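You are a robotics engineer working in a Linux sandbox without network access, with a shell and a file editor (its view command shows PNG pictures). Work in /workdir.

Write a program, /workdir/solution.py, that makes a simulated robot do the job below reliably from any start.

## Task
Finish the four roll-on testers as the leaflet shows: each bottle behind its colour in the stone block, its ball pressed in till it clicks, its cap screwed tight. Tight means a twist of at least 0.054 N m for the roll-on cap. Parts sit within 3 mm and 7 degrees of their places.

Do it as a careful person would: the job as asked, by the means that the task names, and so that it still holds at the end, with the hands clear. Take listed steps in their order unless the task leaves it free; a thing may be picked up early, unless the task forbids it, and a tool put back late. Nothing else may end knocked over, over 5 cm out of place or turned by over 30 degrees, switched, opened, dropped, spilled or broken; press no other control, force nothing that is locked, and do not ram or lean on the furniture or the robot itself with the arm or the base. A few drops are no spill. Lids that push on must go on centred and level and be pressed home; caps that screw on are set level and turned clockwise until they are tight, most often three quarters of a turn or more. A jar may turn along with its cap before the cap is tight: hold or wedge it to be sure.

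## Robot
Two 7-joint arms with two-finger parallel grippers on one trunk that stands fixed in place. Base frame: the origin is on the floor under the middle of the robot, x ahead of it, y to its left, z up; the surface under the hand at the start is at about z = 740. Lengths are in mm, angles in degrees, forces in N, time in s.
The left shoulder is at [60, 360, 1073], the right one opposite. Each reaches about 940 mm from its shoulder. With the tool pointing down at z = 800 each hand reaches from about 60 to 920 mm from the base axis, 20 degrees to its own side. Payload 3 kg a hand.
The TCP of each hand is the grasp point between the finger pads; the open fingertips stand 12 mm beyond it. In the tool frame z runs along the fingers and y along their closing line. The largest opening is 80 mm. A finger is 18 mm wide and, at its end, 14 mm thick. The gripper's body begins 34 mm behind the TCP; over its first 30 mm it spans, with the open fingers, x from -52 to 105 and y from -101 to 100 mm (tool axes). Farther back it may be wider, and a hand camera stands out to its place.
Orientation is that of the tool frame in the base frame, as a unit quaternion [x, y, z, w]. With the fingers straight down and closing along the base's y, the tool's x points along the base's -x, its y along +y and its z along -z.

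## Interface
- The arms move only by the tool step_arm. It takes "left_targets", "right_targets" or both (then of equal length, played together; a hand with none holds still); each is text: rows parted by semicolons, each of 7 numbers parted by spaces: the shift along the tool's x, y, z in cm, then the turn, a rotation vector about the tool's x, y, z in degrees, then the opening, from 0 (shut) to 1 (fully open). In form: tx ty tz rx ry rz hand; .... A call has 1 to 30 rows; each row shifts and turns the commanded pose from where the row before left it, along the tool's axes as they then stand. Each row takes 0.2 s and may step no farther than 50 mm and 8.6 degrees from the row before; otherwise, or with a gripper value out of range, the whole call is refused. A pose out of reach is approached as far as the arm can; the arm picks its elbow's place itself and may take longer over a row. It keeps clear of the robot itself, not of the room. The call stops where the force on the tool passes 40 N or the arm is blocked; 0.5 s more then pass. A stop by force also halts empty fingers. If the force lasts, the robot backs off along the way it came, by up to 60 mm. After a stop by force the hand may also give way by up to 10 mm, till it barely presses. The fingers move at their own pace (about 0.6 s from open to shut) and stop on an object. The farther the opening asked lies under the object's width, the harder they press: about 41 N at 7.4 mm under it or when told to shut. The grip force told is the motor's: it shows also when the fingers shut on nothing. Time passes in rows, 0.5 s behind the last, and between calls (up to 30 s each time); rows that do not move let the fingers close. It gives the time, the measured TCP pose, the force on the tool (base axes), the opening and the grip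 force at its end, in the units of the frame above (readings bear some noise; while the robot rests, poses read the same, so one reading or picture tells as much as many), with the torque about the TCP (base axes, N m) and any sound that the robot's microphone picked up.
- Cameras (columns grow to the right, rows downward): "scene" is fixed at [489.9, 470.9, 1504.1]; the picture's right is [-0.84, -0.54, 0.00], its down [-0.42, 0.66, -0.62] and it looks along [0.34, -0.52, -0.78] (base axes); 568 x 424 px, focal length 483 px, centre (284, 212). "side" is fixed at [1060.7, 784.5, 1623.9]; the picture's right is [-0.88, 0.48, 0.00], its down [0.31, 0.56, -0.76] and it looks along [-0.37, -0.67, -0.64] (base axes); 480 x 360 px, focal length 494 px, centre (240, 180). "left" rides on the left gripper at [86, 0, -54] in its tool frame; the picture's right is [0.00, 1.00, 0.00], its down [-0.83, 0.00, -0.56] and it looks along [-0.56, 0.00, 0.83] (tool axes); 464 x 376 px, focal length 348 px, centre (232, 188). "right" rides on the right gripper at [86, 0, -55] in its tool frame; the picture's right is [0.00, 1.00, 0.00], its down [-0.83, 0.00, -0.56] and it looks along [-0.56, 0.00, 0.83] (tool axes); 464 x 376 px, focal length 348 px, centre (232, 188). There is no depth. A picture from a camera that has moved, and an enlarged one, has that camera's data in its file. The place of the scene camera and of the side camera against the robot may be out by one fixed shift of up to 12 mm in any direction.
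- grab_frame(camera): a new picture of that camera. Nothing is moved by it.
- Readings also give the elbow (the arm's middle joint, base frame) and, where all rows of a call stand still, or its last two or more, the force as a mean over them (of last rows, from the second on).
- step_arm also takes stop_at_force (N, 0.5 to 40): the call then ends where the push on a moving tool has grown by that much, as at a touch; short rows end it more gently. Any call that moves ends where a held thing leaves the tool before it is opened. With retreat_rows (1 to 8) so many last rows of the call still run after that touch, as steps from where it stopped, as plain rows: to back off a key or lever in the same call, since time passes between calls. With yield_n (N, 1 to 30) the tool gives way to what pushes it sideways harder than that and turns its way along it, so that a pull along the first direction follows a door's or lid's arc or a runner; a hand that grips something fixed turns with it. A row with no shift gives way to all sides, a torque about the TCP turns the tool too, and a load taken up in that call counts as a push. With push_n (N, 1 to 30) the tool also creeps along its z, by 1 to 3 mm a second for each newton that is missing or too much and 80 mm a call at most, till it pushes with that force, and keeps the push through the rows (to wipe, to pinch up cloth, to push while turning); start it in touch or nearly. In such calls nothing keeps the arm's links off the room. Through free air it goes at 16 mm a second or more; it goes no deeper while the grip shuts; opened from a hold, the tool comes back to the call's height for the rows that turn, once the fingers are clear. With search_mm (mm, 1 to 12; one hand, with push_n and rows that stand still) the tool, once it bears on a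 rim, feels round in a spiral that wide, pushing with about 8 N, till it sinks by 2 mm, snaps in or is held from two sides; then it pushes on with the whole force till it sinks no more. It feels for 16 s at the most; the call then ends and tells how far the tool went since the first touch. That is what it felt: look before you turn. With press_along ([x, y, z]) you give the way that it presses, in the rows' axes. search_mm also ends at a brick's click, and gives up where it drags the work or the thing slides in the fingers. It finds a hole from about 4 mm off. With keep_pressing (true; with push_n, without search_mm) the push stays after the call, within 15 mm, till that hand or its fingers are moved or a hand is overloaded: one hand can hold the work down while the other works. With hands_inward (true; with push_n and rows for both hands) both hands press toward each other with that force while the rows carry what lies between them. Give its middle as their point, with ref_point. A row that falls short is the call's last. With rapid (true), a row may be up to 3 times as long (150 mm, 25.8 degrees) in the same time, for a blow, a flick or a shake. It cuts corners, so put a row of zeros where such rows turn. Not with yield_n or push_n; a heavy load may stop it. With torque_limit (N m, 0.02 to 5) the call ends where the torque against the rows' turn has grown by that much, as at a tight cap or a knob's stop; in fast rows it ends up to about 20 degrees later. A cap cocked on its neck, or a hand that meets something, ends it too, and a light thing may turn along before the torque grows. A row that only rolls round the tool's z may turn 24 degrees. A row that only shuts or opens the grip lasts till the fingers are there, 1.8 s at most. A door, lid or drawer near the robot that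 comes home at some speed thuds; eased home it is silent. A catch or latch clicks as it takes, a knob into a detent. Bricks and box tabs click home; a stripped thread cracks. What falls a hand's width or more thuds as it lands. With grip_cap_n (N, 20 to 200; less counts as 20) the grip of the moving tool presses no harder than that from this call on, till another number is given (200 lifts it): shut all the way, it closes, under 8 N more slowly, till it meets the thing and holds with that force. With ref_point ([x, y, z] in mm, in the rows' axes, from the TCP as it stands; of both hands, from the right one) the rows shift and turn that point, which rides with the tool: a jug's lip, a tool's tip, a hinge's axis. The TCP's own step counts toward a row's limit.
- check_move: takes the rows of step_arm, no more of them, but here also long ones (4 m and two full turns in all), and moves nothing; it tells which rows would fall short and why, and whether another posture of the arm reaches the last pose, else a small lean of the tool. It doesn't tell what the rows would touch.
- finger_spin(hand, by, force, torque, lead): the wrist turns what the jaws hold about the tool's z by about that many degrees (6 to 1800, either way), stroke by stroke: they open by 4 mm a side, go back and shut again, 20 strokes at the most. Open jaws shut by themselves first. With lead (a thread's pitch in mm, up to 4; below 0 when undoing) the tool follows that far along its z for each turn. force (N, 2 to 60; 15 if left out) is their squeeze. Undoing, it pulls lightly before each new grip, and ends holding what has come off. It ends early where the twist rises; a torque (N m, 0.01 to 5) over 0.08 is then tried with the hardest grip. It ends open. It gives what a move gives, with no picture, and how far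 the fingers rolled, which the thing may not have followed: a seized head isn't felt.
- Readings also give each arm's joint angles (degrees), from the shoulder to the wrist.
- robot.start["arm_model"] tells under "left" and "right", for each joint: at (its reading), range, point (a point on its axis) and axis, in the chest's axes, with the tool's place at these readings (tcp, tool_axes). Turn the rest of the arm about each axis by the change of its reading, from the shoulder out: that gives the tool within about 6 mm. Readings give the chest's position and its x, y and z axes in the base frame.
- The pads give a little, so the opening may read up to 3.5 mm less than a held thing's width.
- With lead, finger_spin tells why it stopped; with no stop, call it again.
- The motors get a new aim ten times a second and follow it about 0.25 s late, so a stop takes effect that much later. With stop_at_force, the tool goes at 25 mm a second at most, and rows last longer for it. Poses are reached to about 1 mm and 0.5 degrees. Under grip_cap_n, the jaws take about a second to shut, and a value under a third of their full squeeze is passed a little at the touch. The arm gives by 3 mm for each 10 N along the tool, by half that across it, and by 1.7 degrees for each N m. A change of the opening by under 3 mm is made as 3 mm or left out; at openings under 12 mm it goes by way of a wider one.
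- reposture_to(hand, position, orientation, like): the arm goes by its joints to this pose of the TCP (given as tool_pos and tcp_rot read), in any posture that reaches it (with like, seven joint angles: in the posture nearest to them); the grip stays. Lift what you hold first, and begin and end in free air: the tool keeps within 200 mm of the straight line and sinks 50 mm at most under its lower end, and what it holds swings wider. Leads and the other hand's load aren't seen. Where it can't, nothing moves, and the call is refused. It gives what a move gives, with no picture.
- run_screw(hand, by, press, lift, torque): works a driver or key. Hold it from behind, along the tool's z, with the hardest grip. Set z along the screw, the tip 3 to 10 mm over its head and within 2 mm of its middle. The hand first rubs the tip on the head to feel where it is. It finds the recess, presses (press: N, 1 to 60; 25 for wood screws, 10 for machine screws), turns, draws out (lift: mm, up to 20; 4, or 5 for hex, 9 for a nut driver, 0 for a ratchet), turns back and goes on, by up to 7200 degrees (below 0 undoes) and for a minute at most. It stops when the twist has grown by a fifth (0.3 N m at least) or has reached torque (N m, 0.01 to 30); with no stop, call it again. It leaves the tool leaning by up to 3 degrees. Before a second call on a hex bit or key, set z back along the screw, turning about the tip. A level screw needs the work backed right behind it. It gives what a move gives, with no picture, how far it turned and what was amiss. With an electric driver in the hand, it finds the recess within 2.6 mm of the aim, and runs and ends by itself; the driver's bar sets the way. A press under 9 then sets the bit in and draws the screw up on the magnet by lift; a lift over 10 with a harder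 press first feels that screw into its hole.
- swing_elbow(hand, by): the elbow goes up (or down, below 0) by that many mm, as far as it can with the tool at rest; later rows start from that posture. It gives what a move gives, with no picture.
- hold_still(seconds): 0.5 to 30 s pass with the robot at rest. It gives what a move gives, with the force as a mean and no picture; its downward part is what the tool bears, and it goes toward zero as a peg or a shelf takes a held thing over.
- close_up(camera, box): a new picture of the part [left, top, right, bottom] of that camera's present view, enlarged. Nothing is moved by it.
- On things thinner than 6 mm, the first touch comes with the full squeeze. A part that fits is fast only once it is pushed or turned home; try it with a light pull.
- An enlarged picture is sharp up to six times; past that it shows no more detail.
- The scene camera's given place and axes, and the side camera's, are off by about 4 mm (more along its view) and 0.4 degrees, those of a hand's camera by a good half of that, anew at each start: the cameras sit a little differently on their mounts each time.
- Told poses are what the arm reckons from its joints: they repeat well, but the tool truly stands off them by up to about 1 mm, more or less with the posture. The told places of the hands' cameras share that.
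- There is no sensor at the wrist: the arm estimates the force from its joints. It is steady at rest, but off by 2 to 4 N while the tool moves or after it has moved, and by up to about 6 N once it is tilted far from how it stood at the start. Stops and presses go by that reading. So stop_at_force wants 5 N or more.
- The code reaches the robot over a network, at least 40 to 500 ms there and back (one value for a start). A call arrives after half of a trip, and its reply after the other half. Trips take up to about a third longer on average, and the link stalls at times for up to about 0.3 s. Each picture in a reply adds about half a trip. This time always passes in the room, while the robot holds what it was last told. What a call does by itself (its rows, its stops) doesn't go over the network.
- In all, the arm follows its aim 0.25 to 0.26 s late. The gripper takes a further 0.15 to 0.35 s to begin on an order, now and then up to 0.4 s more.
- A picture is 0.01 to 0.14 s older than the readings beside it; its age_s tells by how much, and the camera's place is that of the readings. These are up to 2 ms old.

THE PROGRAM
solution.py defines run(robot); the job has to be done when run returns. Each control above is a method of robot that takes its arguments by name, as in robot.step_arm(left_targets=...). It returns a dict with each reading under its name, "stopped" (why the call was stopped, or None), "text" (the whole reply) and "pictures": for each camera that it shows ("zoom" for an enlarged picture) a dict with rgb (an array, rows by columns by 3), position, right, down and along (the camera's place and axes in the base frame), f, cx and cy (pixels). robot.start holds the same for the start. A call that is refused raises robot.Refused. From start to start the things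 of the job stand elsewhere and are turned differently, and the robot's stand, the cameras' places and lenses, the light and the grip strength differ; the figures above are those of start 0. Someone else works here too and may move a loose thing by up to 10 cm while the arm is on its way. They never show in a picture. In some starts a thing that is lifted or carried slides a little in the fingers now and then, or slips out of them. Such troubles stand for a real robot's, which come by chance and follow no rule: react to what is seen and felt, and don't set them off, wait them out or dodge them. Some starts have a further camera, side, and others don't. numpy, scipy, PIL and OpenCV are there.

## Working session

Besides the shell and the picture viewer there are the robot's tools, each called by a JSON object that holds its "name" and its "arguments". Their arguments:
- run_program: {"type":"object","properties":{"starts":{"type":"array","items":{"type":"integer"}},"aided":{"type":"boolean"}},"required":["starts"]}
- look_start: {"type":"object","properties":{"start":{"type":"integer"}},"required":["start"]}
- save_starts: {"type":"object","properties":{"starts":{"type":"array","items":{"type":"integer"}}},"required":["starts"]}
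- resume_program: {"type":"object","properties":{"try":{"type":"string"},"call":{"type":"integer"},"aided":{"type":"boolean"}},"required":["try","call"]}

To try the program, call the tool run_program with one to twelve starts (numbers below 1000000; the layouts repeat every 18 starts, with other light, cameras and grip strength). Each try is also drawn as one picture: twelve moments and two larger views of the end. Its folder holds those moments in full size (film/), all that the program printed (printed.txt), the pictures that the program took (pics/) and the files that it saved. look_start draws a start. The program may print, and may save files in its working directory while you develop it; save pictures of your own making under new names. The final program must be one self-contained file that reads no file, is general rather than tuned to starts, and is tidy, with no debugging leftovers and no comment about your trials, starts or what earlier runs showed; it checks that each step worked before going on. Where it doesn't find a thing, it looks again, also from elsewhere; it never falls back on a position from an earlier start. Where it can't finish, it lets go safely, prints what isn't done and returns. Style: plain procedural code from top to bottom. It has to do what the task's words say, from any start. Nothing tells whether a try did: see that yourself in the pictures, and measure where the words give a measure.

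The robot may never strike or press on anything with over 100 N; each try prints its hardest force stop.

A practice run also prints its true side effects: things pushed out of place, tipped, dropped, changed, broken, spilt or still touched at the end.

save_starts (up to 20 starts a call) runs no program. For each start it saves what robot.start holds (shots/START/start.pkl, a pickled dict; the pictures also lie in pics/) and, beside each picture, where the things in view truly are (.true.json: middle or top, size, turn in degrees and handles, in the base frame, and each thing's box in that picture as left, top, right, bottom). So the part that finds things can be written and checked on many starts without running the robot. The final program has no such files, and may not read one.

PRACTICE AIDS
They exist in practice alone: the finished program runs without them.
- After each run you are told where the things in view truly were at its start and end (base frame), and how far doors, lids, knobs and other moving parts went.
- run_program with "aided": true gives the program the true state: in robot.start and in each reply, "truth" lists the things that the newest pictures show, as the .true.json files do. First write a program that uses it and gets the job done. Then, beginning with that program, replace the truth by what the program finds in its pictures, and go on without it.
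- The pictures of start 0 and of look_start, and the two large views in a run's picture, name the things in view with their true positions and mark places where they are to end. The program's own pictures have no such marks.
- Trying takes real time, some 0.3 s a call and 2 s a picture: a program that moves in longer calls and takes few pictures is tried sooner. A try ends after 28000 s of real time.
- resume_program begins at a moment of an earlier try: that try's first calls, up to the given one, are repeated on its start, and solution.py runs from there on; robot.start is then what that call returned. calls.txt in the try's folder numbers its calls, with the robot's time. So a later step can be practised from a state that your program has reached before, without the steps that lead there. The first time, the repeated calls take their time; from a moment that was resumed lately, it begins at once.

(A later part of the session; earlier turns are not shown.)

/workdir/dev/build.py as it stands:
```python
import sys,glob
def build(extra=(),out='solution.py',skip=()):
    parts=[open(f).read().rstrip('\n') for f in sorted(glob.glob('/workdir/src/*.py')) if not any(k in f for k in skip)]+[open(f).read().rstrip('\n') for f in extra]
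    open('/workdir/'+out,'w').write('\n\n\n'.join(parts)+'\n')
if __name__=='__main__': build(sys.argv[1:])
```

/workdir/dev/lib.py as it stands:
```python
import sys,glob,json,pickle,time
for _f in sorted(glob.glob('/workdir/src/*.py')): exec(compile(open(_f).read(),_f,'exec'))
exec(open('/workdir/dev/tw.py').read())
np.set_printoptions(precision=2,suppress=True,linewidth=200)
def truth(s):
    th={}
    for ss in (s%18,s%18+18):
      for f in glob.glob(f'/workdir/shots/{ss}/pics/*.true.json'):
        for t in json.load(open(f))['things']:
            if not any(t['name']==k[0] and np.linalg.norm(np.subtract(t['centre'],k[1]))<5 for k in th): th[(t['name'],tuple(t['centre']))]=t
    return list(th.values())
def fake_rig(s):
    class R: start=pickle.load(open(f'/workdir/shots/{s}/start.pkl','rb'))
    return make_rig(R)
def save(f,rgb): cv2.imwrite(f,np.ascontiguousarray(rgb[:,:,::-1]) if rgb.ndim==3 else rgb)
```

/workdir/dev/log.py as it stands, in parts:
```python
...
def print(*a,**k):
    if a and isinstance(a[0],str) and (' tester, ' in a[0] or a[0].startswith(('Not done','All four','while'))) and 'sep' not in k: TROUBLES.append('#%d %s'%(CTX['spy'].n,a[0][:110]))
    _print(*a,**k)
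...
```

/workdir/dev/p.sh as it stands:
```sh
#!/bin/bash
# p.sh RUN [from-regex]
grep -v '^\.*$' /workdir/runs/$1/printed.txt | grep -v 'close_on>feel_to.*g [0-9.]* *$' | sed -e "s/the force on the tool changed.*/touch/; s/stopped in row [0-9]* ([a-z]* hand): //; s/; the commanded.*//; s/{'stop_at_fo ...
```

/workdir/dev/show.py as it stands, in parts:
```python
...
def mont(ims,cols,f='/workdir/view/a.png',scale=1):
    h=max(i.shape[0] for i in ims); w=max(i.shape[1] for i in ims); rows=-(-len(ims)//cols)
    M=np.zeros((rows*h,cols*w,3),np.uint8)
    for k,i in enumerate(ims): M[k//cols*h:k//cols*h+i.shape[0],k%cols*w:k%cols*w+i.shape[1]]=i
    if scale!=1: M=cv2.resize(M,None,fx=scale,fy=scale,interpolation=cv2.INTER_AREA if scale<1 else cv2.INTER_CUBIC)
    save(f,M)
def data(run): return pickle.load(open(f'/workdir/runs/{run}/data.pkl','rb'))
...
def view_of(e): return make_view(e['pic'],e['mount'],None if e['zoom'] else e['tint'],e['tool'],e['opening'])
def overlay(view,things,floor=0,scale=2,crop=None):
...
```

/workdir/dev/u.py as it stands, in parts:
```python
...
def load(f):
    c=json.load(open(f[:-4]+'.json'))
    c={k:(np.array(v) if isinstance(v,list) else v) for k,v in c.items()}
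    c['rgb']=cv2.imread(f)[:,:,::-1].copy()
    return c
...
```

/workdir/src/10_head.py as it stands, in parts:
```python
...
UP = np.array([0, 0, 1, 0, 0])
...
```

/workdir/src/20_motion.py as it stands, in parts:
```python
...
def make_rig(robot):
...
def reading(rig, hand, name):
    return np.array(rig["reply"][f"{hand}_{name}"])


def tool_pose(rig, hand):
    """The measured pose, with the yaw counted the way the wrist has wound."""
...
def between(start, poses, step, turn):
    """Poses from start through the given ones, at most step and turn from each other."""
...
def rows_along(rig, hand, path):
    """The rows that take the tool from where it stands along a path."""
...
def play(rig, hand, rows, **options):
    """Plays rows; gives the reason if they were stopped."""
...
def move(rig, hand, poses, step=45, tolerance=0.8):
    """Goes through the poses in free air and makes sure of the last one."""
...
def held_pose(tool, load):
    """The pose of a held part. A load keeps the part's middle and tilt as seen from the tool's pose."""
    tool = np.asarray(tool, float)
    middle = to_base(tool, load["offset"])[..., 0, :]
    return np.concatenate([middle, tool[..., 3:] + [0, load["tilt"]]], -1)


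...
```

View /workdir/view/a.png

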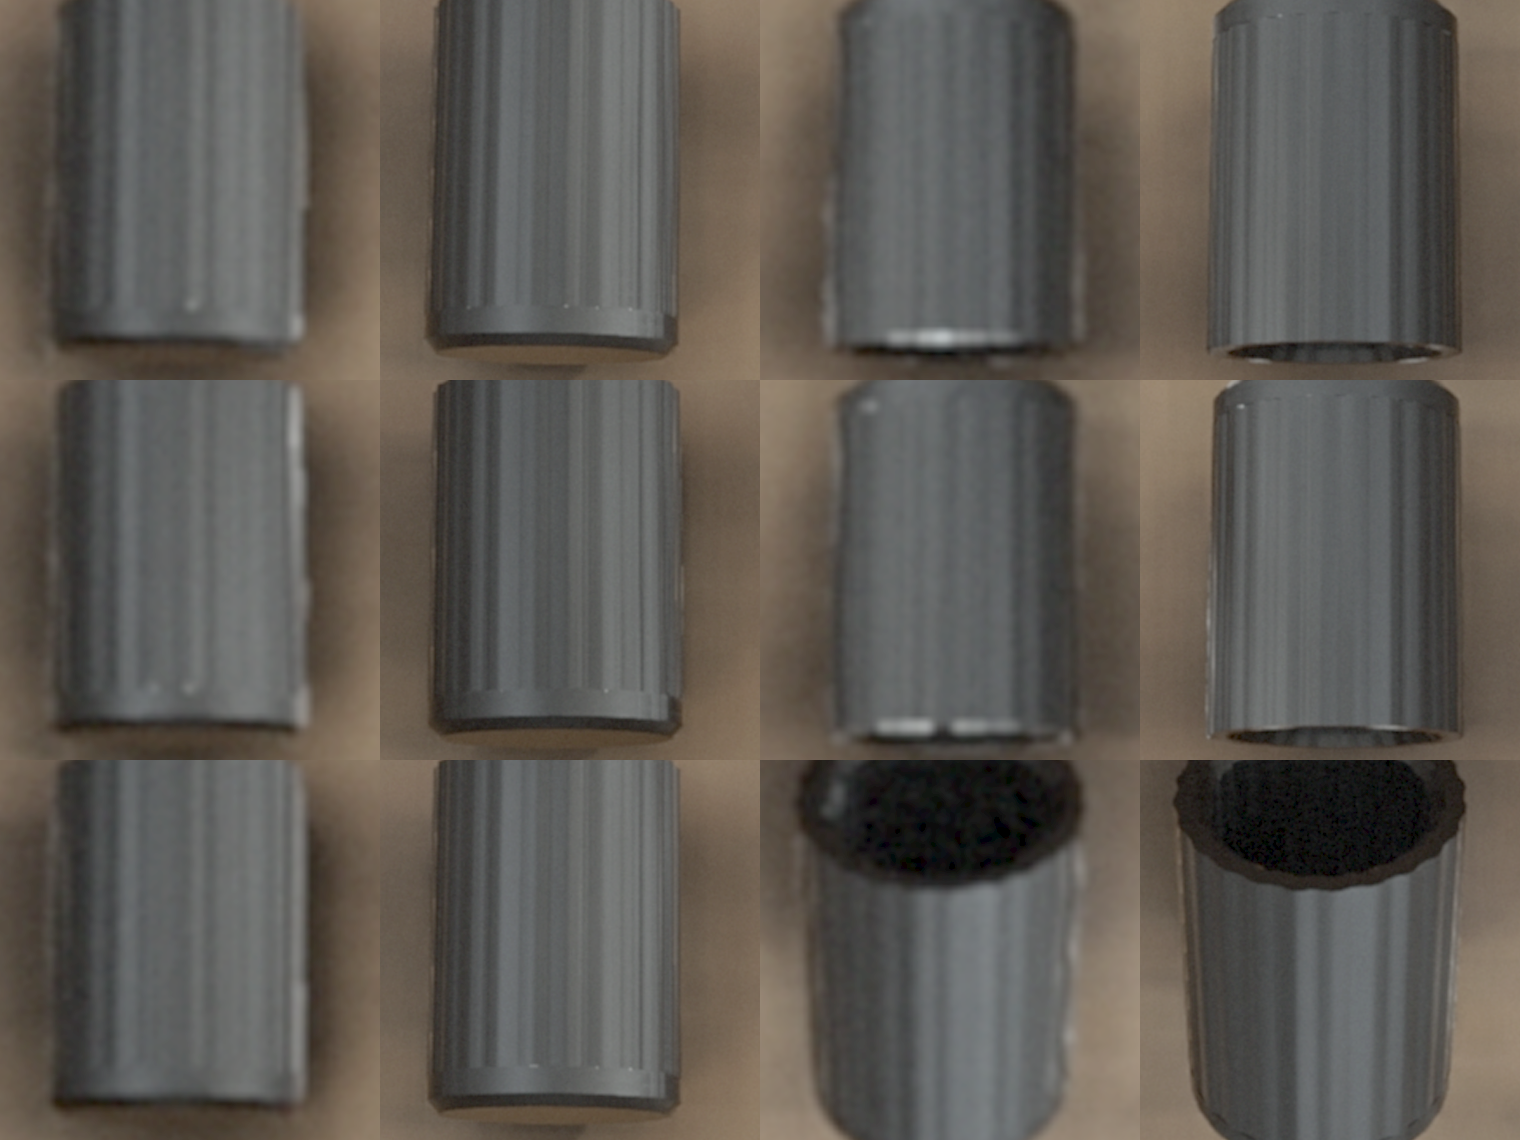

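```bash
cd /workdir && grep -n -B4 -A3 'arm was blocked' runs/020_start6/printed.txt | grep -v '^--$' | cut -c1-260 | head -24; echo; grep -n -B3 -A4 'arm was blocked' runs/020_start0/printed.txt | cut -c1-260 | head -12; echo; dev/p.sh 020_start1 'orange tester' 210 | grep -v 'ribs\|release\|    block\|reposture' | head -50
```

```text
221-      cap[ 480 -295  751    2  -90] cap[502 436 751  47 -90]
222-#662 plan cap right cost 31 [ 486.7 -294.8  757.7    1.8  -40. ] [624.9 -41.2 830.7 105.   50. ] 
223-    locate cap [ 477.9 -295.2  750.7    0.1  -90. ] moved [-2.3 -0.1  0.  -1.7] q 0.69 err [-2.1 -0.2  0.7] tilt 89
224-    ribs 0.50 0.90
225:  #669 1121s aim>travel>move r  [642.5, -102.9, 893.4] F [-1.5, -1.2, -0.6] g 20.2 stopped in row 21 (right hand): the arm was blocked (forearm on something outside); the commanded pose is now  
226:pink tester, cap: the right arm was stopped: stopped in row 21 (right hand): the arm was blocked (forearm on something outside); the commanded pose is now the measured one
227-    held: true-believed in tool frame [ 0.7 -0.   1.2] tilt 89 believed -90
228-  #674 1130s lay_aside>set_down>feel_to r {'stop_at_force': 5} [536.9, -294.4, 756.8] F [-1.9, -0.9, 0.4] g 20.2 stopped in row 3 (right hand): the force on the tool changed by as much as was asked; the commanded pose now l 
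229-#695 SURVEY table 740.2 block [588.1  26.2 768.2 -68.2   0. ] holder [ 702.7 -142.3  762.2  -84.1    0. ] leaflet [767.6  83.5 740.2 -94.1   0. ] missing 0 [{'bottle': 0, 'ball': 0, 'cap': 0}, {'bottle': 0, 'ball': 0, 'cap': 0}, {'bottle': 0, 'ball': 0}, {
231-#696 plan cap right cost 31 [ 538.7 -294.1  757.7    1.9  -40. ] [624.9 -40.9 830.7 105.   50. ] 
232-  #697 reposture right [-23.4 -32.9  25.3 152.   -3.4  61.  -40.3] -> [-12.9, -33.8, 13.7, 152.1, 8.6, 61.2, -50.4] 
233-    locate cap [ 530.6 -294.5  750.7   -0.2  -90. ] moved [-1.6 -0.2  0.  -2.1] q 0.86 err [-1.4 -0.5  0.7] tilt 89
234-    ribs 0.33 0.97
235:  #704 1170s aim>travel>move r  [623.6, -131.3, 881.2] F [-2.0, -1.5, -0.1] g 20.2 stopped in row 19 (right hand): the arm was blocked; the commanded pose is now the measured one 
236:pink tester, cap: the right arm was stopped: stopped in row 19 (right hand): the arm was blocked; the commanded pose is now the measured one
237-    held: true-believed in tool frame [-0.6  0.2  1. ] tilt 89 believed -90
238-  #709 1178s lay_aside>set_down>feel_to r {'stop_at_force': 5} [562.1, -319.7, 756.6] F [-1.4, -0.9, -0.1] g 20.2 stopped in row 3 (right hand): the force on the tool changed by as much as was asked; the commanded pose now l 
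239-  #723 reposture left [-23.6 -33.   25.7 152.1  -3.7  61.1 -40.3] -> [-13.1, -33.7, 13.9, 151.9, 9.0, 61.6, -50.9] 
265-----------------------------------------------------------------------------------------------------------------------------------------------------------------------------------------------------------------------------------------------------------------
266-#560 orange tester, cap: the bottle is not where it was seen
267-#597 orange tester, cap: the bottle is not where it was seen
268-#635 orange tester, cap: the bottle is not where it was seen
269:#669 pink tester, cap: the right arm was stopped: stopped in row 21 (right hand): the arm was blocked (forearm on s
270:#704 pink tester, cap: the right arm was stopped: stopped in row 19 (right hand): the arm was blocked; the commande

364-  #939 reposture right [-24.7 -33.1  26.9 151.8  -5.5  61.5 -39.2] -> [-13.1, -33.6, 13.9, 151.6, 8.5, 62.0, -50.9] 
365-    locate cap [528.3 -90.7 751.  134.7 -90. ] moved [-0.2  1.1  0.  -2.5] q 0.82 err [0.3 0.3 1. ] tilt 90
366-    ribs 0.41 0.97
367:  #947 1426s aim>travel>move r  [551.7, -57.8, 867.4] F [-1.2, 0.1, 0.8] g 20.0 stopped in row 11 (right hand): the arm was blocked (forearm on something outside); the commanded pose is now  
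368:pink tester, cap: the right arm was stopped: stopped in row 11 (right hand): the arm was blocked (forearm on something outside); the commanded pose is now the measured one
369-    held: true-believed in tool frame [ 0.2  0.3 -0.9] tilt 89 believed -90
370-  #952 1432s lay_aside>set_down>feel_to r {'stop_at_force': 5} [484.9, -64.5, 758.0] F [1.0, -1.0, 3.0] g 20.0 stopped in row 3 (right hand): the force on the tool changed by as much as was asked; the commanded pose now l 
371-  #956 1438s park>travel>move r  [465.6, -180.6, 968.4] F [1.2, -0.9, 2.1] g 35.2 stopped in row 6 (right hand): the force on the tool passed its limit at 40 N (the readings are from after the 
372-while clearing the hands: the right arm was stopped: stopped in row 6 (right hand): the force on the tool passed its limit at 40 N (the readings are from after the stop); the commanded pose is now the measured one
--
377-#821 pink tester, cap: the bottle is not where it was seen
378-#857 pink tester, cap: the right arm was stopped: stopped in row 4 (right hand): the held thing left the tool; the 

orange tester, cap: the bottle is not where it was seen
 held: true-believed in tool frame [-0.1 -0.6 0.2] tilt 89 believed -90
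 #458 834s lay_aside>set_down>feel_to l sf5 [476.2, 148.9, 757.1] F [0.7, 0.9, 2.4] g 20.3 touch
#480 SURVEY table 740.2 block [610.7 34.7 768.2 65.1 0. ] holder [ 682.5 -218.8 762.2 -86.4 0. ] leaflet [732.9 84.3 740.2 -90.2 0. ] missing 0 [{'bottle': 0, 'ball': 0, 'cap': 0}, {'bottle': 0, 'ball': 0, 'cap
 cap[480 156 751 46 -90] cap[ 599 -153 751 117 -90]
#481 plan cap left cost 50 [484.9 160.4 757.3 45.7 -50. ] [611.3 66.4 830.7 -90. 40. ] 
 locate cap [480.2 155. 750.6 44.8 -90. ] moved [-0.2 -0.7 -0. -1. ] q 0.71 err [0.2 0. 0.6] tilt 89
#485 plan cap left cost 47 [ 475.6 150.3 757.3 -135.2 -50. ] [611.3 66.4 830.7 -90. 40. ] 
 locate cap [480. 155.7 750.6 45.1 90. ] moved [-0.3 0.8 -0. 0.3] q 0.72 err [-0. 0.7 0.6] tilt 89
 held: true-believed in tool frame [-1. -0.5 0.1] tilt 1 believed -0
 block False [610.7 34.7 768.2 65.1 0. ]
 locate orange in block [611.5 58.5 785.1 0. 0. ] moved [ 0.2 -1.3 -0. 0. ] q 0.66 err [ 0.5 -0.5 0.1] tilt 0
 #497 897s put_in>feel_to l sf6 [611.9, 65.9, 836.0] F [0.4, 0.1, 1.4] g 20.0 touch
#501 arc left [611.3 59.8 834.7 -75. 0. ] -150.0 look -150.0
 block True [610.9 34.8 768.4 65. -0. ]
 locate orange in block [611.6 60.1 785.4 -0. 0. ] moved [-0. 0.2 0. -0. ] q 0.83 err [0.6 0.1 0.4] tilt 0
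 block True [611.1 35.2 768.4 65. -0. ]
 locate orange in block [611.7 60.4 785.4 -0. 0. ] moved [-0.1 0.2 0. -0. ] q 0.84 err [0.7 0.4 0.4] tilt 0
 label [9 9 3 0 0 0 0 0 0 0 0 0 0 0 0]
 block True [611. 35. 768.5 65. -0. ]
 locate orange in block [611.8 60. 785.5 -0. 0. ] moved [ 0.1 -0.1 -0. -0. ] q 0.84 err [-0.2 1. 0.5] tilt 0
 label [0 0 0 0 0 0 0 0 0 0 0 0 0 0 0]
 label [0 0 0 0 0 0 0 0 0 0 0 0 0 0 0]
 block True [611. 35.1 768.4 65. -0. ]
 locate orange in block [614.4 60.5 785.4 -0. 0. ] moved [ 2.7 0.3 0. -0. ] q 0.32 err [ 0.4 6.5 -42.6] tilt 2
orange tester, cap: the bottle is not where it was seen
#618 SURVEY table 740.2 block [610.7 34.7 768.2 65.3 0. ] holder [ 682.6 -219.1 762.2 -86.6 0. ] leaflet [733.1 85.2 740.2 -90.5 0. ] missing 0 [{'bottle': 0, 'ball': 0, 'cap': 0}, {'bottle': 0, 'ball': 0, 'cap
 cap[ 598 -153 751 116 -90] cap[889 394 751 156 -90]
#619 plan cap right cost 2 [ 595.5 -147.3 754.7 116.3 0. ] [ 510.6 -266.8 754.7 30. 0. ] RELAY
 locate cap [ 598.3 -152. 750.7 119.2 -90. ] moved [-0.1 1.2 0. 3. ] q 0.80 err [0.3 1. 0.7] tilt 90
#623 plan cap right cost 3 [ 601.4 -157.8 754.7 119.4 0. ] [ 486.5 -195. 754.7 180. -0. ] RELAY
 locate cap [ 598.2 -152.6 750.7 118.8 90. ] moved [-0. -0.5 -0. -0.6] q 0.80 err [0.2 0.4 0.7] tilt 90
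 held: true-believed in tool frame [-0.6 0. -0.1] tilt 90 believed 90
 #633 1154s set_down>feel_to r sf5 [486.4, -194.6, 754.4] F [-2.1, -0.8, 0.6] g 19.6 touch
#636 plan cap right cost 71 [ 486.5 -195. 757.6 0. -35. ] [605.2 63.2 830.7 -30. 55. ] 
 locate cap [ 480.2 -191.4 750.7 0.5 -90. ] moved [0.2 3.6 0. 0.5] q 0.85 err [ 0.2 -0.4 0.7] tilt 89
 #641 1171s pick_up>close_on>feel_to r sf8 [486.8, -190.9, 756.9] F [-2.0, -2.4, 1.2] g 34.7 thud
 held: true-believed in tool frame [-1.2 0.3 -0.4] tilt 0 believed -0
 block False [610.7 34.7 768.2 65.3 0. ]
 locate orange in block [612.7 55.2 785.1 -0. -0. ] moved [ 1.5 -4.5 -0. -0. ] q 0.11 err [20.7 38.2 0.1] tilt 0
orange tester, cap: the bottle is not where it was seen
 held: true-believed in tool frame [-0.7 -0.1 -1. ] tilt 90 believed -90
 #650 1186s lay_aside>set_down>feel_to r sf5 [487.1, -195.3, 757.8] F [-1.5, -1.9, 1.7] g 20.2 touch
#672 SURVEY table 740.2 block [610.7 34.8 768.2 65.3 0. ] holder [ 682.3 -218.8 762.2 -86.6 0. ] leaflet [733.1 84.2 740.2 -90.2 0. ] missing 0 [{'bottle': 0, 'ball': 0, 'cap': 0}, {'bottle': 0, 'ball': 0, 'cap
 cap[ 480 -194 751 0 -90] cap[475 460 755 0 0]
orange tester, cap: no hand has room to take the cap
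#691 SURVEY table 740.2 block [610.8 34.9 768.2 65.3 0. ] holder [ 682.3 -218.9 762.2 -86.5 0. ] leaflet [732.9 84.3 740.2 -90.2 0. ] missing 0 [{'bottle': 0, 'ball': 0, 'cap': 0}, {'bottle': 0, 'ball': 0, 'cap
 cap[ 480 -194 751 1 -90] cap[477 461 751 37 -90]
#692 plan cap right cost 0 [ 486.1 -194.2 754.7 0.9 0. ] [ 486.5 -295. 754.7 0. -0. ] RELAY
 locate cap [ 479.1 -194.6 750.6 0.3 -90. ] moved [-0.5 -0.3 -0. -0.6] q 0.88 err [ 0.1 -0.6 0.6] tilt 89
```

```bash
cd /workdir && grep -H 'elbow min' runs/020_start*/printed.txt; ls runs/020_start6/film | head -20; grep -n '^66[89] \|^70[34] ' runs/020_start6/calls.txt; python3 - <<'EOF'
import pickle,numpy as np
np.set_printoptions(precision=2,suppress=True,linewidth=200)
s=pickle.load(open('shots/6/start.pkl','rb'))
for k,v in s['arm_model']['right'].items(): print(k,np.array(v))
print(s['right_elbow'],s['chest position'],s['chest axes'])
EOF
```

```text
runs/020_start0/printed.txt:elbow min y (-500.0, 956)
runs/020_start1/printed.txt:elbow min y (-438.0, 661)
runs/020_start12/printed.txt:elbow min y (-400.1, 9)
runs/020_start3/printed.txt:elbow min y (-419.9, 368)
runs/020_start6/printed.txt:elbow min y (-483.1, 669)
runs/020_start8/printed.txt:elbow min y (-412.9, 601)
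00_0s.png
01_52s.png
02_88s.png
03_137s.png
04_230s.png
05_320s.png
06_502s.png
07_654s.png
08_805s.png
09_992s.png
10_1160s.png
11_1368s.png
668:668 1116.0 s step_arm
669:669 1121.2 s step_arm
703:703 1164.7 s step_arm
704:704 1169.9 s step_arm
at [  8.47  -7.62   5.68 137.81   0.82  49.82  13.35]
range [[-164.  164.]
 [ -99.   99.]
 [-164.  164.]
 [   6.  174.]
 [-164.  164.]
 [ -33.  179.]
 [-209.  119.]]
point [[  60.  -360.     0. ]
 [  60.  -360.     0. ]
 [  18.6 -366.2  313.2]
 [  97.8 -346.1  324.1]
 [ 434.5 -264.1  139.1]
 [ 434.5 -264.1  139.1]
 [ 520.  -243.7   32.1]]
axis [[ 0.    0.    1.  ]
 [-0.15  0.99  0.  ]
 [-0.13 -0.02  0.99]
 [-0.24  0.97 -0.01]
 [ 0.74  0.18 -0.65]
 [-0.23  0.97 -0.  ]
 [-0.   -0.   -1.  ]]
slides [False False False False False False False]
tcp [ 520.  -243.9  -67.9]
tool_axes [[-1. -0.  0.]
 [-0.  1. -0.]
 [-0. -0. -1.]]
[97.9, -346.0, 1396.9] [0.1, 0.1, 1072.9] [[1.0, 0.0004, 0.0], [-0.0004, 1.0, 0.0], [0.0, 0.0, 1.0]]
```

```bash
cd /workdir && cat > dev/x4.py <<'EOF'
np.set_printoptions(precision=0,suppress=True,linewidth=200)
def run(robot):
    rig=make_rig(robot); h='right'
    move(rig,'left',[np.array([420,350,1060,-45,0.])],tolerance=5)
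    a=np.array([486.7,-294.8,930,1.8,-40]); b=np.array([642,-103,930,105,50.])
    for limit in (-1000,-400):
        move(rig,h,[a+UP*100,a],tolerance=5)
        path=between(a,[b],45,8)
        print('limit',limit)
        for k in range(0,len(path),2):
            st=play(rig,h,rows_along(rig,h,path[k:k+2]))
            print(tool_pose(rig,h),'elbow',reading(rig,h,'elbow'),reading(rig,h,'joint angles'),st or '')
            if reading(rig,h,'elbow')[1]<-450 and limit==-1000: break
            if reading(rig,h,'elbow')[1]<limit:
                t=rig['reply']['clock']; rig['reply']=robot.swing_elbow(hand=h,by=100); print('   swing',reading(rig,h,'elbow'),reading(rig,h,'joint angles'),rig['reply']['clock']-t,rig['reply']['text'][:80])
        move(rig,h,[a],tolerance=5); print('back',reading(rig,h,'elbow'))
    print('-'*2400)
EOF
python3 dev/build.py dev/x4.py
```

```text
(no output)
```

{"name": "run_program", "arguments": {"starts": [6]}}

```text
start 6: the program ran to its end; ended at 37 s after 23 calls; force stops 0; side effects: none; picture: runs/030_start6/film.png
truly, at the start (base frame, mm): stone tester block middle [588.0, 26.0, 754.0], turned -68.0 degrees; lavender roll-on bottle middle [468.0, 246.0, 775.0], turned -152.0 degrees; mint roll-on bottle middle [678.0, 199.0, 775.0], turned -123.0 degrees; calendula roll-on bottle middle [589.0, 158.0, 775.0], turned -95.0 degrees; rose roll-on bottle middle [559.0, 237.0, 775.0], turned -38.0 degrees; roller ball middle [697.0, -76.0, 765.0], turned -84.0 degrees; roll-on cap middle [513.0, -119.0, 754.0], turned -90.0 degrees; roller ball middle [701.0, -120.0, 765.0], turned -84.0 degrees; roll-on cap middle [511.0, -187.0, 750.0], turned 3.0 degrees; roller ball middle [706.0, -165.0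, 765.0], turned -84.0 degrees; roll-on cap middle [443.0, -97.0, 750.0], turned -106.0 degrees; roller ball middle [711.0, -210.0, 765.0], turned -84.0 degrees; roll-on cap middle [560.0, -221.0, 754.0], turned -115.0 degrees; roller ball holder middle [704.0, -143.0, 751.0], turned -84.0 degrees; roll-on tester leaflet middle [862.0, 79.0, 873.0], turned -94.0 degrees; sage spray bottle middle [530.0, 561.0, 786.0], turned -90.0 degrees
truly, at the end (base frame, mm): stone tester block middle [588.0, 26.0, 754.0], turned -68.0 degrees; lavender roll-on bottle middle [468.0, 246.0, 775.0], turned -152.0 degrees; mint roll-on bottle middle [678.0, 199.0, 775.0], turned -123.0 degrees; calendula roll-on bottle middle [589.0, 158.0, 775.0], turned -95.0 degrees; rose roll-on bottle middle [559.0, 237.0, 775.0], turned -38.0 degrees; roller ball middle [697.0, -76.0, 765.0], turned -84.0 degrees; roll-on cap middle [513.0, -119.0, 754.0], turned -90.0 degrees; roller ball middle [701.0, -120.0, 765.0], turned -84.0 degrees; roll-on cap middle [511.0, -187.0, 750.0], turned 3.0 degrees; roller ball middle [706.0, -165.0, 765.0], turned -84.0 degrees; roll-on cap middle [443.0, -97.0, 750.0], turned -106.0 degrees; roller ball middle [711.0, -210.0, 765.0], turned -84.0 degrees; roll-on cap middle [560.0, -221.0, 754.0], turned -115.0 degrees; roller ball holder middle [704.0, -143.0, 751.0], turned -84.0 degrees; sage spray bottle middle [530.0, 561.0, 786.0], turned -90.0 degrees; nettle dropper bottle middle [596.0, 561.0, 791.0], turned -112.0 degrees
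.] elbow [ 291. -369. 1303.] [ -12.   32.   28.  106.   44.   57. -121.] 
back [ 223. -342. 1355.]
---------------------------------------------------------------------------------------------------------------------------------------------------------------------------------------------------------------------------------------------------------------------------------------------------------------------------------------------------------------------------------------------------------------------------------------------------------------------------------------------------------------------------------------------------------------------------------------------------------------------------------------------------------------------------------------------------------------------------------------------------------------------------------------------------------------------------------------------------------------------------------------------------------------------------------------------------------------------------------------------------------------------------------------------------------------------------------------------------------------------------------------------------------------------------------------------------------------------------------------------------------------------------------------------------------------------------------------------------------------------------------------------------------------------------------------------------------------------------------------------------------------------------------------------------------------------------------------------------------------------------------------------------------------------------------------------------------------------------------------------------------------------------------------------------------------------------------------------------------------------------------------------------------------------------------------------------------------------------------------------------------------------------------------------------------------------------------------------------------------------------------------------------------------------------------------------------------------------------------------------------------------------------------------------------------------------------------------------------------------------------------------------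---------------------------------------------------------------------------------------------------
```

```bash
cd /workdir && cut -c1-220 runs/030_start6/printed.txt
```

```text
limit -1000
[ 504. -274.  930.   14.  -30.] elbow [ 206. -335. 1364.] [  8.  12.   4. 122.  -2.  76.  -1.] 
[ 521. -252.  930.   25.  -20.] elbow [ 190. -332. 1371.] [  9.   9.   6. 126.  -5.  64.  -7.] 
[ 539. -230.  930.   36.  -10.] elbow [ 179. -331. 1376.] [  9.   8.   7. 130.  -6.  52. -16.] 
[ 555. -210.  930.   47.    0.] elbow [ 176. -331. 1377.] [  8.   7.   9. 133.  -1.  40. -30.] 
[ 573. -188.  930.   59.   10.] elbow [ 182. -331. 1375.] [  6.   8.  12. 134.  10.  31. -50.] 
[ 591. -167.  930.   71.   20.] elbow [ 198. -333. 1368.] [  1.  11.  18. 131.  27.  28. -76.] 
[ 608. -145.  931.   82.   30.] elbow [ 221. -342. 1357.] [ -5.  16.  23. 126.  41.  33. -98.] 
[ 625. -124.  930.   94.   40.] elbow [ 253. -355. 1337.] [ -10.   22.   26.  117.   45.   44. -113.] 
[ 642. -103.  929.  105.   50.] elbow [ 292. -370. 1303.] [ -12.   32.   28.  106.   44.   57. -121.] 
back [ 224. -342. 1355.]
limit -400
[ 505. -273.  930.   13.  -30.] elbow [ 207. -334. 1364.] [  8.  12.   4. 122.  -2.  76.  -1.] 
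[ 520. -253.  930.   25.  -20.] elbow [ 189. -332. 1372.] [  9.   9.   5. 127.  -5.  64.  -8.] 
[ 539. -230.  931.   36.  -10.] elbow [ 179. -330. 1376.] [  9.   8.   7. 130.  -6.  52. -16.] 
[ 556. -211.  930.   47.   -0.] elbow [ 177. -331. 1377.] [  8.   7.   8. 133.  -2.  41. -30.] 
[ 572. -188.  930.   59.   10.] elbow [ 182. -331. 1375.] [  6.   8.  12. 134.  10.  31. -50.] 
[ 591. -166.  930.   71.   20.] elbow [ 198. -333. 1368.] [  1.  11.  18. 131.  27.  28. -76.] 
[ 607. -146.  930.   82.   30.] elbow [ 220. -341. 1357.] [ -5.  16.  23. 126.  41.  33. -98.] 
[ 625. -125.  931.   94.   40.] elbow [ 253. -356. 1337.] [ -10.   22.   26.  117.   46.   44. -114.] 
[ 642. -102.  929.  105.   50.] elbow [ 291. -369. 1303.] [ -12.   32.   28.  106.   44.   57. -121.] 
back [ 223. -342. 1355.]
----------------------------------------------------------------------------------------------------------------------------------------------------------------------------------------------------------------------------
```

```bash
cd /workdir/dev && python3 - <<'EOF'
from show import *
ims=[]; want={'bottle':3,'ball':4,'cap':3}
for run in ('017_start9','020_start8','020_start12','020_start3'):
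    seen=set()
    for e in data(run)['log']:
        if e['tag']=='aim' and e['load'] and 'offset' in e['load']:
            k=e['load']['kind']; slid=run=='017_start9' and 250<e['n']<258
            if (k not in seen and want[k]) or slid:
                seen.add(k); want[k]-=1
                v=view_of(e); hp=held_pose(e['tool'],e['load'])
                print(run,e['n'],k,e['tool'])
                ims.append(overlay(v,[dict(kind=k,pose=hp)],scale=1.5)[164:,150:550])
mont(ims,4)
EOF
```

```text
017_start9 68 bottle [646.8  141.7  845.4  -14.82   0.33]
017_start9 142 ball [648.7  141.2  871.3  -45.03   0.04]
017_start9 256 ball [667.8   50.7  870.3   74.72   0.2 ]
017_start9 307 cap [648.2  141.8  889.3  -74.73  -0.09]
020_start8 70 bottle [703.4  123.2  845.2  -59.75   0.2 ]
020_start8 153 ball [691.3  121.5  873.5    0.34  16.21]
020_start8 231 cap [701.1  122.3  887.4   14.93   0.11]
020_start12 68 bottle [626.   119.3  845.4  -60.26   0.  ]
020_start12 146 ball [623.9  118.9  871.1   30.16   0.09]
020_start12 220 cap [626.4  117.4  887.5  -29.8   -0.14]
```

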